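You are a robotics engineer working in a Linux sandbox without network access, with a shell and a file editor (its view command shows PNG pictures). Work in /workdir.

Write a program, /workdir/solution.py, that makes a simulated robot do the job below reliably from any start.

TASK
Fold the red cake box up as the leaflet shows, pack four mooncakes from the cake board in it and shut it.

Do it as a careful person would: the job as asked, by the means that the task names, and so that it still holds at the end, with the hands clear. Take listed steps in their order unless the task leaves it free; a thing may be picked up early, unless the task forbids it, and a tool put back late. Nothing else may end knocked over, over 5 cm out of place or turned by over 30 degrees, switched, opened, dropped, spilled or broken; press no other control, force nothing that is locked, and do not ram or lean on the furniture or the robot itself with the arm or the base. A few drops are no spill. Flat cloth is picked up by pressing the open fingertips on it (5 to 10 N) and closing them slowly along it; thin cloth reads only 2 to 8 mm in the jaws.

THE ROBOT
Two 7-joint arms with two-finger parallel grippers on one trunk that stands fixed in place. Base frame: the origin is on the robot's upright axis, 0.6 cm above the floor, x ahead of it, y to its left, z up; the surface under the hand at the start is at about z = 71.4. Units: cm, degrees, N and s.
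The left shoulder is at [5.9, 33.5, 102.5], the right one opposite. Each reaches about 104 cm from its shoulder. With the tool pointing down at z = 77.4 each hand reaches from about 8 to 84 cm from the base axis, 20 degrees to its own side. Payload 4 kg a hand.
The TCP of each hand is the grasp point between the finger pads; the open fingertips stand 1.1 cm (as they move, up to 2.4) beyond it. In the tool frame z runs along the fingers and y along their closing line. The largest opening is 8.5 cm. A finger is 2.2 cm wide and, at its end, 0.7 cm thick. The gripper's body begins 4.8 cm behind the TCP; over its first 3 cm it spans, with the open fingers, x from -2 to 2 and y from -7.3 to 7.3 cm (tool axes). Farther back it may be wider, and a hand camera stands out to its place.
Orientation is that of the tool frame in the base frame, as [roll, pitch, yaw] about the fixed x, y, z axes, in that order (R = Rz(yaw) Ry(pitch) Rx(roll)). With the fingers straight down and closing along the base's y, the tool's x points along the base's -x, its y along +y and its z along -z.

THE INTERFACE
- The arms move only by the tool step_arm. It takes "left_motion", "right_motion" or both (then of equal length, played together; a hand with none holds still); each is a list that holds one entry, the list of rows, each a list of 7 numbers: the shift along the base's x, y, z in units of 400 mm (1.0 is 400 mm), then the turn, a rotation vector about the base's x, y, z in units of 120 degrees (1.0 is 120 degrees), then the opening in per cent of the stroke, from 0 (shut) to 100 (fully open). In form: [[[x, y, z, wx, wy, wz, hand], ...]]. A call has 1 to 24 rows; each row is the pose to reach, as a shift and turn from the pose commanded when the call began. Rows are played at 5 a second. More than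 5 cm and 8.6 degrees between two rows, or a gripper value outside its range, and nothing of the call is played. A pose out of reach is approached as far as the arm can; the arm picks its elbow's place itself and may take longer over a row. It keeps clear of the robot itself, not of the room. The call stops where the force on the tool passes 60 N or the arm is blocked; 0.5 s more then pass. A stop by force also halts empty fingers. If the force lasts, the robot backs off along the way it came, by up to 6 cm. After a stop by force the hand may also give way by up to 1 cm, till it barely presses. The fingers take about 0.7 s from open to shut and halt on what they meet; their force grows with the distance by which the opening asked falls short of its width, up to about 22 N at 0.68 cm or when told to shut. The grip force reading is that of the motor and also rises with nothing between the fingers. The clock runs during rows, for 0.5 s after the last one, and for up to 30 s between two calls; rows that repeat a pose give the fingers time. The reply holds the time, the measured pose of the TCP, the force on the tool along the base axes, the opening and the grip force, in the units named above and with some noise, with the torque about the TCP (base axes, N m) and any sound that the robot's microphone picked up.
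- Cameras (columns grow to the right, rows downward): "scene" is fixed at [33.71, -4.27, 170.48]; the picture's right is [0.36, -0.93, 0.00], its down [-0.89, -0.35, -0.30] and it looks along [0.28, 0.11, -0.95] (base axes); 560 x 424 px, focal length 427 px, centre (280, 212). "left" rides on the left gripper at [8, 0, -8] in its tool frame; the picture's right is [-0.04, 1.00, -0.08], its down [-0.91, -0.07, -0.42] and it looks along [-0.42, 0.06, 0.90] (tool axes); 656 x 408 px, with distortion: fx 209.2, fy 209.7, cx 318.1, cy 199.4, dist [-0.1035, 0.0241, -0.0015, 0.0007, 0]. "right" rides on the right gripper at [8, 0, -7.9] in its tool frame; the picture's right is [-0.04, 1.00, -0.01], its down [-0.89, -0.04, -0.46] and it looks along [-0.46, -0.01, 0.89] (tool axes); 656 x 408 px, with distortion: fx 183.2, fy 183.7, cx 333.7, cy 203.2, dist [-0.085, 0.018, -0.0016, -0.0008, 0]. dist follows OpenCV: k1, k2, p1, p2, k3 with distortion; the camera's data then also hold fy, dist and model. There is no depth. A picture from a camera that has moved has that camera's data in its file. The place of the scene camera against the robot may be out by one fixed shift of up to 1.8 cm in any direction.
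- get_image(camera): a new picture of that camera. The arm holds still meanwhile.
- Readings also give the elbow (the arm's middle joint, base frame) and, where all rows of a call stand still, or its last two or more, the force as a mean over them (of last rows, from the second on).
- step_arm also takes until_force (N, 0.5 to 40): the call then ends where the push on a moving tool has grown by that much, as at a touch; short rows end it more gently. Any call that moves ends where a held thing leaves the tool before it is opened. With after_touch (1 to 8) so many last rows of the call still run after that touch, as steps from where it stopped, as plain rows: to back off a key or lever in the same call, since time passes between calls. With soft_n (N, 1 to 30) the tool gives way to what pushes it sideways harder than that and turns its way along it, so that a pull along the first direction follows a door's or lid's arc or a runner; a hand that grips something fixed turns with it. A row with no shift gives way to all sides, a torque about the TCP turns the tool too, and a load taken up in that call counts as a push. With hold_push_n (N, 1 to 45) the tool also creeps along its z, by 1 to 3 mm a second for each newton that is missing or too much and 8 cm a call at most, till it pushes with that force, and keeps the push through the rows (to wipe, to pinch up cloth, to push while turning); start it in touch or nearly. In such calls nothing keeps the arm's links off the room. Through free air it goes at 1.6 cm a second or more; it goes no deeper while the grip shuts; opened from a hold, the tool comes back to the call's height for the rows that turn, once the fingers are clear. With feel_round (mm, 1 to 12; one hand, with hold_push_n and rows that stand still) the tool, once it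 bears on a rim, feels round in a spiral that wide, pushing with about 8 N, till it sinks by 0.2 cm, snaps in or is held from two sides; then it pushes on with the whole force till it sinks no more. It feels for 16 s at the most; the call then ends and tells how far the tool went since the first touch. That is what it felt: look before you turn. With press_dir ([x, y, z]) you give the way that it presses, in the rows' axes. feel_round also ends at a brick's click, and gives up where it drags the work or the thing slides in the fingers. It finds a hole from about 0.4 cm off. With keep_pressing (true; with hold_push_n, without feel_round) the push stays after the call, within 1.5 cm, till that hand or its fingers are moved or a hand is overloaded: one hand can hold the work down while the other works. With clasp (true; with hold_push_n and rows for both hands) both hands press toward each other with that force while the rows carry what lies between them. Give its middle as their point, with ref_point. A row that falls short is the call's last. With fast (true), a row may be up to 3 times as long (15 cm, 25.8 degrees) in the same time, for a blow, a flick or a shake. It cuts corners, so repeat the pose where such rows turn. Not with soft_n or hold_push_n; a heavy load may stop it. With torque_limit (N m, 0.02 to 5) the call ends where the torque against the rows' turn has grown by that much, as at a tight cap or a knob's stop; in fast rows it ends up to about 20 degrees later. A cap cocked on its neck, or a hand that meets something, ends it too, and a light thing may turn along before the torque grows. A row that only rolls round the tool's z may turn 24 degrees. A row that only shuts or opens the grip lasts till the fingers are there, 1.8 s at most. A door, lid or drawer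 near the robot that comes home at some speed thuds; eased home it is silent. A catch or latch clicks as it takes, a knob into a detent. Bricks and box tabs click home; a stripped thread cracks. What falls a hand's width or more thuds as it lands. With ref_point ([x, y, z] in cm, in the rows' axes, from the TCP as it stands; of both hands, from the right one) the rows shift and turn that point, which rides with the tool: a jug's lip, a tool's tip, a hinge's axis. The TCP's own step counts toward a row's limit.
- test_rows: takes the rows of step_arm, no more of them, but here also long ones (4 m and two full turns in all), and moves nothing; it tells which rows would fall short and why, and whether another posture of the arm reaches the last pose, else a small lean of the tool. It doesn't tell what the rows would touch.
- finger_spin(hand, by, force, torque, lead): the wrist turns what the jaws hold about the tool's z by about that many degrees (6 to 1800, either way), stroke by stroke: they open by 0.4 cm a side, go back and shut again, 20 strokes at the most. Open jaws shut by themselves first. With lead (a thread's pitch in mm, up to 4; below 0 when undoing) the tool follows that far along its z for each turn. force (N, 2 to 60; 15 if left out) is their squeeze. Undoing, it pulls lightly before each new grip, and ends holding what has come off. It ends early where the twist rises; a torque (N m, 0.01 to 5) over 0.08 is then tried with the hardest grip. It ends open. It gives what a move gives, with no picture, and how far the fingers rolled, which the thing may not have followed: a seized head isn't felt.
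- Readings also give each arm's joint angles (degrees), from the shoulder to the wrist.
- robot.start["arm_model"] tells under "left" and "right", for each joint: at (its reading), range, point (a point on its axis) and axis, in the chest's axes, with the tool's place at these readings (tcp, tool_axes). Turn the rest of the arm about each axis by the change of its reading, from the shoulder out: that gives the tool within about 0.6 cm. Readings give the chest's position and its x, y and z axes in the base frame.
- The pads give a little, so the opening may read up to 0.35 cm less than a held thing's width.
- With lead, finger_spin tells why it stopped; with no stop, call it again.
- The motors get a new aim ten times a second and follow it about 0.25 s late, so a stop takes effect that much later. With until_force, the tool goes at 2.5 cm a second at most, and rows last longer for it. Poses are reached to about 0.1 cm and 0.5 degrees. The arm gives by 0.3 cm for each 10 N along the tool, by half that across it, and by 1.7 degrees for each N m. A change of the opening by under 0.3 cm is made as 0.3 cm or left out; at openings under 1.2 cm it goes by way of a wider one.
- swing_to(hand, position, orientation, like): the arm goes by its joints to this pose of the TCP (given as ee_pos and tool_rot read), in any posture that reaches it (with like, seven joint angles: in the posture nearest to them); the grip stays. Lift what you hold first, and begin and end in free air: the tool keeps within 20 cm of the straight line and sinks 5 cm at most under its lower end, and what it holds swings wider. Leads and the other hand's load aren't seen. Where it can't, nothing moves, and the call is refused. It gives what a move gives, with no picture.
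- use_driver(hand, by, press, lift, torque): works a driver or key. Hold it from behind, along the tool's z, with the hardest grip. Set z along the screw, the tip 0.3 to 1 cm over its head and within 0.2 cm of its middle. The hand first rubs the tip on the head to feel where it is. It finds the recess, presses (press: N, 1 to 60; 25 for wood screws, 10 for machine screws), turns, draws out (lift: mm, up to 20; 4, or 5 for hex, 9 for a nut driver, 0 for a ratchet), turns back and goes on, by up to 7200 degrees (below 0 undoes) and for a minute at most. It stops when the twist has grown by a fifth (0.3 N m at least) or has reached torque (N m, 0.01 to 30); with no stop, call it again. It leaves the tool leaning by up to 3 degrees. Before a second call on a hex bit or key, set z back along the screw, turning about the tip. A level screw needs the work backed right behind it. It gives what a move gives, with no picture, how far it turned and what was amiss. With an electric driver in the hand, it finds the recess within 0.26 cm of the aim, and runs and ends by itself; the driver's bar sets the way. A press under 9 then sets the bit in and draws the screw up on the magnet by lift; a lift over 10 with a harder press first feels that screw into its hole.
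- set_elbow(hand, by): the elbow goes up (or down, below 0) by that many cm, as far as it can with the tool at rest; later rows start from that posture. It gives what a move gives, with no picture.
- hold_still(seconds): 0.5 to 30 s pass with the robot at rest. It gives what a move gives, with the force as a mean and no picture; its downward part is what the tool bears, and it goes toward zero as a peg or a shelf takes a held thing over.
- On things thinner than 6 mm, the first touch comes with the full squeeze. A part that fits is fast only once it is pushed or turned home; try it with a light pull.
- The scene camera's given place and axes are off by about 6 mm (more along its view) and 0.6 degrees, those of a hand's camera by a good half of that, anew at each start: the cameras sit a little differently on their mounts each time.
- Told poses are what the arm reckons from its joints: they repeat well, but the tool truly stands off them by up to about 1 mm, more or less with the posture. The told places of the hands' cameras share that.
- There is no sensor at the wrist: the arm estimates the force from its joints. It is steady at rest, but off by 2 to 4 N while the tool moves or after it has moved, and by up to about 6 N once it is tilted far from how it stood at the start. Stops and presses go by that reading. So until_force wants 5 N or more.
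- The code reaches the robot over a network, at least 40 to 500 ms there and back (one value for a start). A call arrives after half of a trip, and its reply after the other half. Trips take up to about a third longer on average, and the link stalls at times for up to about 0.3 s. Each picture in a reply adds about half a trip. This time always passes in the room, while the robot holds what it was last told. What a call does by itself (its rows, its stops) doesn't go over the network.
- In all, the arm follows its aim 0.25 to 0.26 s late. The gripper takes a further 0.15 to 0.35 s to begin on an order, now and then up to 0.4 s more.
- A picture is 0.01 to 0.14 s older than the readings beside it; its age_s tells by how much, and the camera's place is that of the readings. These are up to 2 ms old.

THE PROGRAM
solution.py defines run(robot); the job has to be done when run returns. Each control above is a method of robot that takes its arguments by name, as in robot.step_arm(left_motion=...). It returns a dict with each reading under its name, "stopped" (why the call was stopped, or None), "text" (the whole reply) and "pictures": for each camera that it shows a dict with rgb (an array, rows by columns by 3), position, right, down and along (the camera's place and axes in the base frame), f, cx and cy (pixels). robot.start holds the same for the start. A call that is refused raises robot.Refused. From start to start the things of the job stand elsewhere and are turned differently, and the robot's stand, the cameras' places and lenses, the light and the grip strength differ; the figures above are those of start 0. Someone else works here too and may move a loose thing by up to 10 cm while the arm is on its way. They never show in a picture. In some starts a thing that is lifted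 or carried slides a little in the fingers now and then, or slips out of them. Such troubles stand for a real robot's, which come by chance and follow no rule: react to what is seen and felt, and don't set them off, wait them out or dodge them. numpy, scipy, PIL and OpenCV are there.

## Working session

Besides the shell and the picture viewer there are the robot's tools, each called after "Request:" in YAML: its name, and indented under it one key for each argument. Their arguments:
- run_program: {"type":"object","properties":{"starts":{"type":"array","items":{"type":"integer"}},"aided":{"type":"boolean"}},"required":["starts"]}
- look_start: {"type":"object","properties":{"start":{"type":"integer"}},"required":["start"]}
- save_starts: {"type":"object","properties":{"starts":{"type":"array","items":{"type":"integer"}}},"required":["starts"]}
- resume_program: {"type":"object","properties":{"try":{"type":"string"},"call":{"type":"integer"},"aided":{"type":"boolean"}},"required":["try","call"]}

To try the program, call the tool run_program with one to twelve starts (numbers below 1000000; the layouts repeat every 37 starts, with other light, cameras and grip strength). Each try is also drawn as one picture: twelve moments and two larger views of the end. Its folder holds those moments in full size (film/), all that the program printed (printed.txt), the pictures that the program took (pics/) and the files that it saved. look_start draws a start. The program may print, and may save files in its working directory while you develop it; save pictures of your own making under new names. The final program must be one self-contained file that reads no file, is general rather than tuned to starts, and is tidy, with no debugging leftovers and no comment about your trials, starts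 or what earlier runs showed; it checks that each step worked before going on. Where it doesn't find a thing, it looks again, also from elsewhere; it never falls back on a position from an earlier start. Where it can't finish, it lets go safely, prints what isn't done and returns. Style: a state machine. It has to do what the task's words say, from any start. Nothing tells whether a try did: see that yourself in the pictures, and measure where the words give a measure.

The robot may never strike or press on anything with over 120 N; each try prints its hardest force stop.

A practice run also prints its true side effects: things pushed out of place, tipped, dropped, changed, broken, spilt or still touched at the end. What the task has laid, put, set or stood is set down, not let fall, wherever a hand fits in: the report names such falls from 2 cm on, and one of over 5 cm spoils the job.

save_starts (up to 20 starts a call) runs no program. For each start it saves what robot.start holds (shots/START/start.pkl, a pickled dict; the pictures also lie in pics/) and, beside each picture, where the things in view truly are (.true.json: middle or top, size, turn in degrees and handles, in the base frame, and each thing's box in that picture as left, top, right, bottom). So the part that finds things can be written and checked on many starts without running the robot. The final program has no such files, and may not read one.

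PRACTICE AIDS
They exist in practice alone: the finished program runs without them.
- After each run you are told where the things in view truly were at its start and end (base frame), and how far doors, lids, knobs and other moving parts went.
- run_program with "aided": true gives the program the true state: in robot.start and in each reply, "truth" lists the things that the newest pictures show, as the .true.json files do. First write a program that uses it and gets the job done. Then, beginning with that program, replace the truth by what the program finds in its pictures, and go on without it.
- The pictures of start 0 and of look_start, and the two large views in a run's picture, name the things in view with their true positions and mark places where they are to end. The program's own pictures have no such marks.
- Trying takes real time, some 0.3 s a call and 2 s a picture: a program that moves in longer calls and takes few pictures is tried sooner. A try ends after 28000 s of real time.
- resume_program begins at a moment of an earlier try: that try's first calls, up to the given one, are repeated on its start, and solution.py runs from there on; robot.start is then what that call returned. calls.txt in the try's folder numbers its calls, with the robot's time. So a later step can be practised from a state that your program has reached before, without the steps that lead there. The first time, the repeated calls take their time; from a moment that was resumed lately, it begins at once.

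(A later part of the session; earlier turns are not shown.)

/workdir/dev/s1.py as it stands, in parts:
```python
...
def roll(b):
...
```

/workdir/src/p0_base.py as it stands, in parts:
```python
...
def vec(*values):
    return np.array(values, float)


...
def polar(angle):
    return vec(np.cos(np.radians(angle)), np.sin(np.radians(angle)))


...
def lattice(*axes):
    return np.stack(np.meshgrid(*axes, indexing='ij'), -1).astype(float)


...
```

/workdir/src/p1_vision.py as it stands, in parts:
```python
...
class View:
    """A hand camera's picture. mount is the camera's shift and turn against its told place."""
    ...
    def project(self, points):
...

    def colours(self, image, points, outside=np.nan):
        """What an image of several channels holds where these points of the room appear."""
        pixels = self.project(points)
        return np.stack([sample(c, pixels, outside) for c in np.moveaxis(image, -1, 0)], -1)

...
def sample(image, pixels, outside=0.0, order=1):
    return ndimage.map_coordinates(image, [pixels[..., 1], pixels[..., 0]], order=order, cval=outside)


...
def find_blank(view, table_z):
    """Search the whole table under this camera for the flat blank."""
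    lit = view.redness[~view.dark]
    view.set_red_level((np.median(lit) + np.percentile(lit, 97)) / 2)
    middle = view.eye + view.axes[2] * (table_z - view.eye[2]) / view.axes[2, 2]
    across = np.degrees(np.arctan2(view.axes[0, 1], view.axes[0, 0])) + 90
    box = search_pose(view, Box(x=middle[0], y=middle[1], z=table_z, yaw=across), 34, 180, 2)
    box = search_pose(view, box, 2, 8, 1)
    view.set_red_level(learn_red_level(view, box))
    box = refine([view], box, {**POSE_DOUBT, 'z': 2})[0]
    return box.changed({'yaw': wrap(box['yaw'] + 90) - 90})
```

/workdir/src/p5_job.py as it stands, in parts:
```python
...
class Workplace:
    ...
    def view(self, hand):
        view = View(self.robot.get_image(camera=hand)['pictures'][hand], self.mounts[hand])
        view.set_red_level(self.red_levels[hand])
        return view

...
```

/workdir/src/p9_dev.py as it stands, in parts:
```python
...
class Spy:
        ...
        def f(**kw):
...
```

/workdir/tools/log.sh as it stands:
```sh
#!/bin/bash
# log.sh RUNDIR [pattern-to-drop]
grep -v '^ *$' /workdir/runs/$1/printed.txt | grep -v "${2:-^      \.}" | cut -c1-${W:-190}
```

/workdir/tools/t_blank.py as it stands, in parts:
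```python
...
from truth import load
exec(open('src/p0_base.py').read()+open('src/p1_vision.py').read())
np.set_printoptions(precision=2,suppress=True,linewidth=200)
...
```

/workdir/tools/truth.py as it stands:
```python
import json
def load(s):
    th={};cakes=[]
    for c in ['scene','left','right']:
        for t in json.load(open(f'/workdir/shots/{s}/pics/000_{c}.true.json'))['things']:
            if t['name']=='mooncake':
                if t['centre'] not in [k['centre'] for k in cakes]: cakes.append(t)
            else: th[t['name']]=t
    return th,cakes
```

View /workdir/v/a.png

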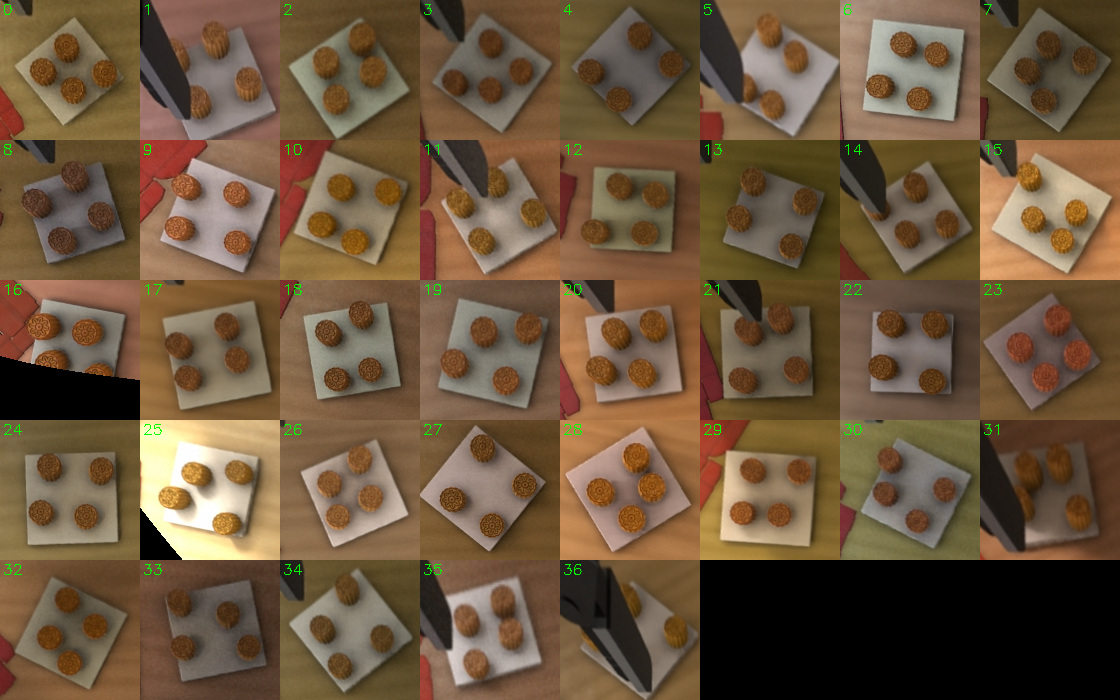

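```bash
cd /workdir && grep -n "class Held" -A16 dev/s1.py; for r in 040 041 042 043 044 045; do echo $r $(grep -c . runs/${r}_start33/printed.txt) $(grep '^===' runs/${r}_start33/printed.txt | tr '\n' ' '); done
```

```text
2:class Held:
3-    def __init__(s, b, hd, x, y, Rf, up=8):
4-        s.b, s.hd = b, hd
5-        s.W0, s.ex, s.ey = frame(b, zt); R = Rf(s.ex, s.ey); p = s.W0(x, y, 0)
6-        b.go(hd, tip(p + up * Z, R)); chk(b, hd)
7-        b.go(hd, tip(p + 1 * Z, R), step=1.5); s.t0 = s.tip()
8-        b.go(hd, tip(p - 1.5 * Z, R), step=0.6)
9-    def tip(s):
10-        p, R = s.b.meas(s.hd); return p + R[:, 2] * ext(0)
11-    def W(s, x, y, z): return s.W0(x, y, z) + (s.tip() - s.t0) * A(1, 1, 0)
12-    def off(s, up=9): s.b.go(s.hd, (s.b.cmd[s.hd][0] + (up + 1.5) * Z,), step=1.5)
13-def lift(b, k, wk, hinge, U, L, Rw, top, pull):
14-    sx = np.sign(Rw[:, 0] @ U); H = k.W(*hinge, 0); hd = k.hd
15-    def P(u, z): return tip(H + u * U + z * Z + sx * 1.1 * Rw[:, 0], Rw)
16-    def corner():
17-        p, R = b.meas(wk); c = p + R[:, 2] * ext(0) - sx * 1.1 * R[:, 0] - H; return A(c @ U, c[2])
18-    b.go(wk, P(L + .8, 9), P(L + .8, 1)); chk(b, wk); b.go(wk, P(L + .8, -0.25), step=0.5); H[2] += corner()[1]
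040 36 === stage 10 after call 0 === end 40
041 25
042 56 === stage 9 after call 0 === stage 10 after call 15 === stage 11 after call 65
043 40 === stage 11 after call 0 === end 44
044 26 === stage 11 after call 0
045 42 === stage 11 after call 0 === end 46
```

```bash
cd /workdir && for r in 036 037 038 039; do echo $r $(grep '^===' runs/${r}_start33/printed.txt | tr '\n' ' '); done; W=150 tools/log.sh 042_start33 zzz | head -12; grep -l "lid pressed" runs/0*/printed.txt | tail -3; W=150 tools/log.sh $(basename $(dirname $(grep -l " 175 " runs/03*/printed.txt | head -1))) zzz | grep -B14 -A12 -m1 "lid pressed"
```

```text
036 === stage 10 after call 0
037 === stage 10 after call 0 === end 42
038 === stage 10 after call 0 === end 36
039 === stage 10 after call 0
=== stage 9 after call 0
[8] down l err [ 0.07 -0.    0.1 ] r 0.2 F [ 0.  -0.5  2.5] gap 8.03 0.1
[9] up l err [0.03 0.02 0.06] r 0.2 F [-1.4  0.   0. ] gap 2.95 0.1
[10] grip l err [ 0.02 -0.    0.01] r 0.2 F [-2.9  1.6  2.2] gap 0.29 89.6
[11] 92 l err [ 0.04 -0.09  0.18] r 0.7 F [-3.7 -1.4  2.9] gap 0.29 89.5
[11]  l err [ 0.04 -0.09  0.18] r 0.7 F [-3.7 -1.4  2.9] gap 0.29 89.5 p [72.25  8.63 85.29] q [ 11  46 -14  89  31  11  48] el [35.9, 27.88, 131.71]
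[12] back l err [-0.06 -0.01  0.02] r 0.3 F [-2.9 -2.6  1.2] gap 0.29 90.3
[13] open l err [ 19.18 -16.    -3.76] r 15.5 F [-1.5 -1.5  1.4] gap 2.02 0.1
[15]  BOX [49.2, 5.8, 71.7] -88.0  BW=34 FW=89 IW=93 LBE=90 LLW=94 LS=91 LF=45 RBE=91 RS=92 WT=86
=== stage 10 after call 15
  g 5.00 5.0 0.0
  g 4.95 4.93 0.1
runs/034_start33/printed.txt
runs/035_start33/printed.txt
=== stage 7 after call 2
[5] under r err [ 0.    0.05 -0.08] r 0.2 F [-2.7  2.1 -0.2] gap 0.0 76.9
[6]  BOX [49.6, 6.3, 71.7] -89.0  BW=35 LBE=90 LLW=2 LS=91 RBE=91 RS=90
[8] lid l err [ 0.08 -0.07  0.4 ] r 0.3 F [-2.1  1.5  9. ] gap 0.0 76.0
[9] lid pressed l err [ 0.16 -0.16  1.85] r 0.8 F [-10.    3.8  27.3] gap 0.0 75.9
[9]  r err [-0.1   0.03 -0.15] r 0.3 F [-1.   1.6  0.3] gap 0.0 86.0
[10] pressed BOX [50.8, 7.1, 75.8] -92.0 31 BW=31 RLW=42
[11] 90 r err [ 0.05 -0.22 -0.03] r 0.5 F [-4.3 -4.5 -4.1] gap 0.0 85.7
[12]  BOX [50.9, 7.1, 75.8] -91.0 31 RLW=84
[13] 160 r err [ 0.18 -0.19  0.48] r 0.4 F [-2.4 -4.4  1.8] gap 0.0 85.6
[14]  BOX [50.9, 7.1, 75.8] -91.0 31 RLW=148
[15] 175 r err [ 0.2  -0.11  0.71] r 0.4 F [-3.9 -5.4  3.9] gap 0.0 85.3
[16]  BOX [50.9, 7.1, 75.8] -91.0 31 RLW=160
[18] rel r err [-0.04  0.02  0.03] r 0.2 F [-0.7  2.6 -0.8] gap 0.0 75.9
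[19]  BOX [50.9, 7.1, 75.8] -91.0 31 RLW=94
[21] off BOX [49.6, 7.2, 71.7] -92.0  L=-1
=== stage 8 after call 22
```

```bash
cd /workdir && cat > src/p1_x_cakes.py <<'E'
CAKE_RADIUS, CAKE_HEIGHT, BOARD = 2.5, 2.6, 1.2
ROUND = polar(np.arange(0, 360, 15)).T
Cake = collections.namedtuple('Cake', 'foot radius')


def spot_cakes(view, table_z, colour=None):
    """Find round patches of a cake's size: a list of (place, colour, pale share), best first.

    The pale share tells how much of a patch's surroundings is board. With no colour given, a
    patch has to be golden brown against the board; with one, it has to have about that colour.
    """
    span = np.arange(-36, 36, 0.4)
    cells = lattice(span, span, [0])[:, :, 0] + view.aimed_at(table_z + BOARD + CAKE_HEIGHT / 2)
    chroma = view.colours(view.chroma, cells)

    def ring(radius):
        return np.array([np.roll(chroma, step, (0, 1)) for step in np.round(ROUND * radius / 0.4).astype(int)])

    def unlike(a, b):
        return np.clip(np.linalg.norm(a - b, axis=-1) / 0.2 - 0.5, 0, 1)

    inner, outer = ring(1.6), ring(3.7)
    own = np.median(inner, 0)
    redder, bluer = np.moveaxis(own - outer, -1, 0)
    pale = np.clip(np.minimum(redder, -2 * bluer - redder) / 0.2, 0, 1).mean(0)
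    score = unlike(outer, own).mean(0) - unlike(inner, own).mean(0) / 2
    if colour is None:
        score -= np.maximum(0.8 - pale, 0)
    else:
        score -= 2 * np.maximum(np.linalg.norm(own - colour, axis=-1) - 0.2, 0)
    score, found = np.nan_to_num(score), []
    while score.max() > 0.55:
        best = np.unravel_index(score.argmax(), score.shape)
        near = np.linalg.norm(cells - cells[best], axis=-1) < 4
        found.append((cells[near & (score > score[best] - 0.1)].mean(0), own[best], pale[best]))
        score[near] = 0
    return found


def measure_cake(view, foot):
    """Fit an upright cylinder to the outline of the cake that stands at about this place."""
    radius, steps = CAKE_RADIUS, np.arange(-1.2, 1.21, 0.05)
    spokes = np.column_stack([polar(np.arange(0, 360, 5)).T, np.zeros(72)])
    terms = np.column_stack([spokes[:, :2], np.ones(72)])
    for _ in range(3):
        rim = foot + radius * spokes
        rim[:, 2] += CAKE_HEIGHT * (((rim - view.eye) * spokes).sum(1) > 0)
        chroma = view.colours(view.chroma, rim[:, None] + steps[:, None] * spokes[:, None], 0)
        slope = np.linalg.norm(ndimage.gaussian_filter(chroma, (1, 2, 0), order=(0, 1, 0)), axis=-1)
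        offsets, weights = steps[(slope / (1 + steps ** 2)).argmax(1)], slope.max(1) / slope.max()
        shift = optimize.least_squares(lambda p: weights * (terms @ p - offsets), np.zeros(3),
                                       loss='soft_l1', f_scale=0.05).x
        foot, radius = foot + vec(*shift[:2], 0), radius + shift[2]
    return Cake(foot, radius)


E
python3 - <<'E'
s=open('src/p1_vision.py').read()
s=s.replace('''    def colours(self, image''','''    def aimed_at(self, height):
        """Where the camera's axis comes down to this height."""
        return self.eye + self.axes[2] * (height - self.eye[2]) / self.axes[2, 2]

    def colours(self, image''')
s=s.replace("    middle = view.eye + view.axes[2] * (table_z - view.eye[2]) / view.axes[2, 2]\n","    middle = view.aimed_at(table_z)\n")
open('src/p1_vision.py','w').write(s)
E
cat > tools/t_cake.py <<'E'
import sys,pickle,json,glob,time; sys.path.insert(0,'tools')
from truth import load
exec(''.join(open(f).read() for f in sorted(glob.glob('src/p[01]_*.py'))))
np.set_printoptions(precision=2,suppress=True,linewidth=200)
for s in range(37):
    d=pickle.load(open(f'shots/{s}/start.pkl','rb')); th,ck=load(s); C=np.array([t['centre'] for t in ck]); zt=th['red cake box']['foot_top_z'][0]
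    v=View(d['pictures']['right'],np.zeros(6)); t=time.time()
    a=spot_cakes(v,zt); err=lambda p: np.linalg.norm((C-p)[:,:2],axis=1).min()
    if not a: print(s,'none'); continue
    b=spot_cakes(v,zt,a[0][1]); m=[measure_cake(v,p-(0,0,1.3)) for p,_,_ in b]
    print(s,' '.join('%.0f'%err(p) for p,_,_ in a),'|',' '.join('%.1f'%err(k.foot) for k in m),'| pale',' '.join('%.1f'%k[2] for k in b),'| dD',' '.join('%.1f'%(2*k.radius-ck[0]['size'][0]) for k in m))
print(time.time()-t)
E
python3 tools/t_cake.py
```

```text
0 1 0 0 0 | 0.5 0.6 0.3 0.3 | pale 1.0 1.0 1.0 1.0 | dD -1.1 -1.0 -0.9 -0.9
1 0 0 1 1 | 0.5 0.2 0.5 0.9 | pale 0.9 1.0 0.7 0.8 | dD -1.1 -1.3 -1.1 -2.7
2 0 1 0 1 35 40 | 0.4 0.5 0.5 0.5 | pale 1.0 1.0 1.0 0.8 | dD -0.7 -0.9 -0.7 -1.1
3 0 0 0 0 | 0.4 0.6 0.5 0.5 | pale 1.0 1.0 1.0 1.0 | dD -1.0 -1.1 -1.3 -1.2
4 0 0 0 1 | 0.5 0.4 0.4 0.5 | pale 1.0 1.0 1.0 0.9 | dD -0.7 -0.9 -0.9 -0.7
5 0 0 0 1 | 0.1 0.1 0.1 0.3 | pale 1.0 1.0 0.9 0.9 | dD -1.2 -1.1 -1.0 -1.4
6 0 0 0 0 | 0.2 0.2 0.3 0.2 | pale 1.0 1.0 1.0 1.0 | dD -0.8 -0.9 -0.9 -0.8
7 0 0 0 0 | 0.2 0.2 0.3 0.2 29.6 9.2 29.0 9.6 26.4 19.1 | pale 1.0 1.0 1.0 1.0 0.5 0.2 0.4 0.4 0.4 0.3 | dD -0.8 -0.9 -0.7 -0.8 3.0 -1.5 -0.5 -2.0 1.0 0.9
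8 0 0 0 1 25 | 0.2 0.2 0.2 0.2 24.9 18.2 7.9 17.4 26.3 | pale 1.0 1.0 0.6 0.6 0.7 0.3 0.0 0.3 0.4 | dD -0.9 -0.8 -1.0 -0.9 1.2 -0.2 0.6 -1.7 0.0
9 1 1 1 0 | 0.6 0.6 0.6 0.5 | pale 1.0 1.0 1.0 0.8 | dD -0.7 -0.7 -0.7 -0.6
10 0 0 0 0 | 0.5 0.4 0.3 0.5 | pale 1.0 1.0 1.0 1.0 | dD -1.2 -1.1 -1.0 -1.2
11 1 1 1 0 | 0.5 0.6 0.7 0.9 | pale 0.7 0.5 0.8 0.9 | dD -1.2 -1.0 -1.1 -1.5
12 1 1 0 0 | 0.4 0.5 0.3 0.4 | pale 0.9 1.0 0.7 1.0 | dD -0.9 -1.1 -1.0 -0.9
13 0 1 1 1 | 0.6 0.5 0.7 0.7 | pale 0.7 0.8 0.5 0.7 | dD -0.9 -0.8 -0.8 -0.9
14 1 1 1 2 | 0.6 0.6 0.8 13.1 12.7 14.4 | pale 1.0 1.0 0.9 0.6 0.4 0.0 | dD -0.9 -1.0 -1.1 1.5 -1.0 0.1
15 1 1 0 0 | 0.7 0.5 0.5 0.6 | pale 0.8 1.0 1.0 1.0 | dD -1.0 -0.9 -0.8 -1.0
16 0 1 | 0.2 0.2 | pale 1.0 0.6 | dD -0.7 -0.7
17 1 1 1 0 29 | 0.7 0.7 0.6 0.7 27.9 28.8 | pale 1.0 1.0 1.0 0.9 0.7 0.6 | dD -0.8 -0.9 -0.8 -0.9 2.7 -0.1
18 0 0 0 0 | 0.2 0.2 0.1 0.1 | pale 1.0 1.0 1.0 0.9 | dD -0.7 -0.8 -0.8 -0.8
19 1 0 1 1 | 0.8 0.5 0.6 0.8 | pale 1.0 1.0 1.0 1.0 | dD -0.6 -0.7 -0.8 -0.7
20 0 0 0 1 19 | 0.3 0.4 0.5 0.4 | pale 1.0 0.9 0.8 0.9 | dD -0.7 -0.8 -0.7 -0.8
21 1 1 1 1 | 0.4 0.7 0.6 0.6 22.1 9.0 24.6 16.4 7.5 9.5 | pale 1.0 1.0 0.9 0.6 0.6 0.3 0.4 0.2 0.0 0.4 | dD -0.6 -0.9 -0.6 -0.6 0.2 -2.0 1.0 0.6 -0.5 -1.9
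22 0 0 0 0 | 0.1 0.3 0.2 0.2 | pale 1.0 1.0 1.0 1.0 | dD -0.9 -0.8 -1.0 -1.1
23 0 0 0 0 | 0.1 0.1 0.1 0.1 19.3 | pale 0.8 0.7 1.0 0.7 0.0 | dD -0.6 -0.7 -0.8 -0.8 -0.9
24 0 0 0 0 | 0.5 0.4 0.5 0.3 | pale 1.0 1.0 1.0 1.0 | dD -0.8 -0.7 -0.8 -0.6
25 0 0 0 1 | 0.4 0.5 0.3 0.5 | pale 0.9 1.0 1.0 0.9 | dD -0.9 -1.0 -0.9 -0.9
26 0 0 0 0 | 0.1 0.1 0.1 0.2 30.9 | pale 1.0 1.0 1.0 0.9 0.5 | dD -0.7 -0.7 -0.9 -0.9 -0.7
27 1 1 1 1 | 0.6 0.6 0.4 0.3 22.8 | pale 1.0 1.0 1.0 0.9 0.5 | dD -0.6 -0.7 -0.5 -0.6 -2.1
28 0 0 0 0 | 0.2 0.2 0.1 0.3 | pale 1.0 1.0 1.0 1.0 | dD -0.8 -0.8 -0.7 -1.0
29 0 1 1 1 | 0.5 0.6 0.6 0.5 24.6 24.3 27.9 8.2 19.8 | pale 1.0 1.0 1.0 0.7 0.4 0.3 0.2 0.4 0.0 | dD -0.7 -0.9 -0.9 -0.8 -1.7 -1.3 -1.7 0.5 -2.2
30 0 0 0 0 | 0.3 0.3 0.3 0.3 | pale 0.9 0.9 0.6 0.8 | dD -0.7 -0.8 -0.8 -0.9
31 1 1 1 13 0 | 0.6 1.0 1.0 1.8 | pale 0.9 0.8 0.7 0.7 | dD -0.7 -0.7 -0.8 -0.1
32 0 0 0 0 34 | 0.4 0.3 0.3 0.3 | pale 1.0 1.0 1.0 1.0 | dD -1.0 -0.6 -0.9 -0.8
33 1 1 0 1 31 | 0.4 0.4 0.5 0.3 31.0 | pale 0.9 1.0 0.8 0.8 0.7 | dD -0.6 -0.8 -0.7 -0.7 -1.6
34 1 1 0 0 | 0.5 0.5 0.5 0.5 7.4 28.5 12.9 | pale 1.0 1.0 1.0 0.9 0.3 0.3 0.2 | dD -0.8 -0.9 -0.7 -0.8 -1.3 0.7 -1.0
35 0 0 0 0 | 0.2 0.2 0.2 0.2 27.0 27.6 10.7 34.4 23.6 | pale 1.0 1.0 0.9 0.9 0.7 0.0 0.1 0.6 0.0 | dD -1.1 -0.9 -0.8 -1.1 -1.7 -1.2 -1.9 -0.7 0.1
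36 1 1 | 1.1 1.4 | pale 0.9 0.9 | dD -1.3 -2.2
0.10589003562927246
```

```bash
cd /workdir && python3 - <<'E'
s=open('src/p1_x_cakes.py').read()
s=s.replace("""    score = unlike(outer, own).mean(0) - unlike(inner, own).mean(0) / 2
    if colour is None:
        score -= np.maximum(0.8 - pale, 0)
    else:
        score -= 2 * np.maximum(np.linalg.norm(own - colour, axis=-1) - 0.2, 0)
""","""    score = unlike(outer, own).mean(0) - unlike(inner, own).mean(0) / 3
    score -= ndimage.uniform_filter(1 - abs(sample(view.score, view.project(cells), order=0)), 18) / 2
    if colour is None:
        score -= np.maximum(0.8 - pale, 0) / 2
    else:
        score -= np.maximum(np.linalg.norm(own - colour, axis=-1) - 0.12, 0)
""").replace("while score.max() > 0.55","while score.max() > 0.5").replace("own[best], pale[best]))","own[best], score[best]))")
open('/tmp/c.py','w').write(s)
t=open('tools/t_cake.py').read().replace("np.set_print","exec(open('/tmp/c.py').read())\nnp.set_print")
t=t[:t.index("    print(s,' '.join('%.0f'")]+"""    f=lambda L: ' '.join(('%.2f'%k[2])[1:]+('' if err(k[0])<2.5 else '!') for k in L)
    print(s,f(a),'|',f(b),end='   ' if s%2==0 else '\\n')
"""
exec(t)
E
```

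```text
0 .00 .00 .00 .99 | .00 .00 .00 .99   1 .00 .91 .89 .51 | .00 .95 .91
2 .00 .00 .99 .95 .64! .64! .54! | .00 .00 .99 .95 .54! .52! .51! .50!   3 .00 .00 .00 .99 .51! | .00 .00 .00 .99
4 .00 .00 .99 .99 | .00 .00 .99 .99   5 .00 .99 .98 .63 | .00 .99 .98 .60
6 .00 .00 .99 .99 | .00 .00 .99 .99   7 .98 .97 .95 .93 .65! | .98 .97 .95 .93 .65! .58! .56! .55! .54! .53! .52! .52!
8 .99 .99 .77 .76 .60! | .99 .99 .86 .86 .70! .69! .69! .68! .65! .60! .55! .54! .53! .52! .51! .51!   9 .00 .00 .99 .97 | .00 .00 .99 .98 .52!
10 .99 .99 .98 .98 | .99 .98 .95 .93   11 .00 .98 .96 .91 .58! | .00 .00 .99 .91
12 .00 .00 .98 .96 | .00 .00 .00 .98   13 .97 .97 .88 .78 | .98 .97 .94 .93 .58! .57! .56! .55! .54! .53! .51! .51!
14 .00 .00 .98 .65 .54! .51! | .00 .00 .98 .64! .63! .60! .60! .59! .57! .55! .55!   15 .98 .97 .95 .95 .52! | .98 .96 .95 .90
16 .97 .81 | .97 .92   17 .00 .99 .96 .86 .59! .59! | .00 .99 .96 .86 .59! .58! .55! .54! .54! .54!
18 .00 .99 .99 .99 | .00 .99 .99 .99   19 .00 .00 .00 .00 | .00 .00 .00 .00
20 .99 .98 .96 .94 .59! .56! .51! | .99 .98 .97 .94   21 .00 .00 .98 .90 .55! | .00 .00 .98 .97 .71! .71! .68! .67! .66! .58! .57!
22 .00 .00 .99 .99 | .00 .00 .99 .99   23 .00 .00 .00 .96 | .00 .00 .00 .00 .69! .67! .66! .63! .59! .59!
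24 .00 .00 .00 .99 | .00 .00 .00 .99 .52!   25 .00 .99 .97 .87 | .00 .99 .97 .87
26 .00 .00 .00 .00 .55! | .00 .00 .00 .00 .62! .53! .53! .51!   27 .98 .97 .94 .92 .51! | .98 .97 .94 .92 .52! .51!
28 .00 .99 .98 .95 .64! .52! | .00 .99 .98 .95   29 .00 .00 .00 .99 .56! .53! | .00 .00 .00 .99 .76! .70! .68! .66! .65! .64! .64! .64! .62! .59! .59!
30 .00 .99 .99 .90 | .00 .00 .99 .99 .62! .60! .60! .60! .57!   31 .98 .90 .81 .71! .55 | .98 .90 .83
32 .00 .99 .99 .97 .57! | .00 .99 .99 .97   33 .00 .00 .00 .98 .84! | .00 .00 .00 .98 .70! .55! .52!
34 .99 .99 .97 .87 | .99 .99 .97 .87 .55! .53! .52! .52! .52!   35 .00 .98 .91 .90 .56! | .00 .98 .91 .90 .64! .60! .59! .58! .56! .55!
36 .98 .62 | .98 .55   
```

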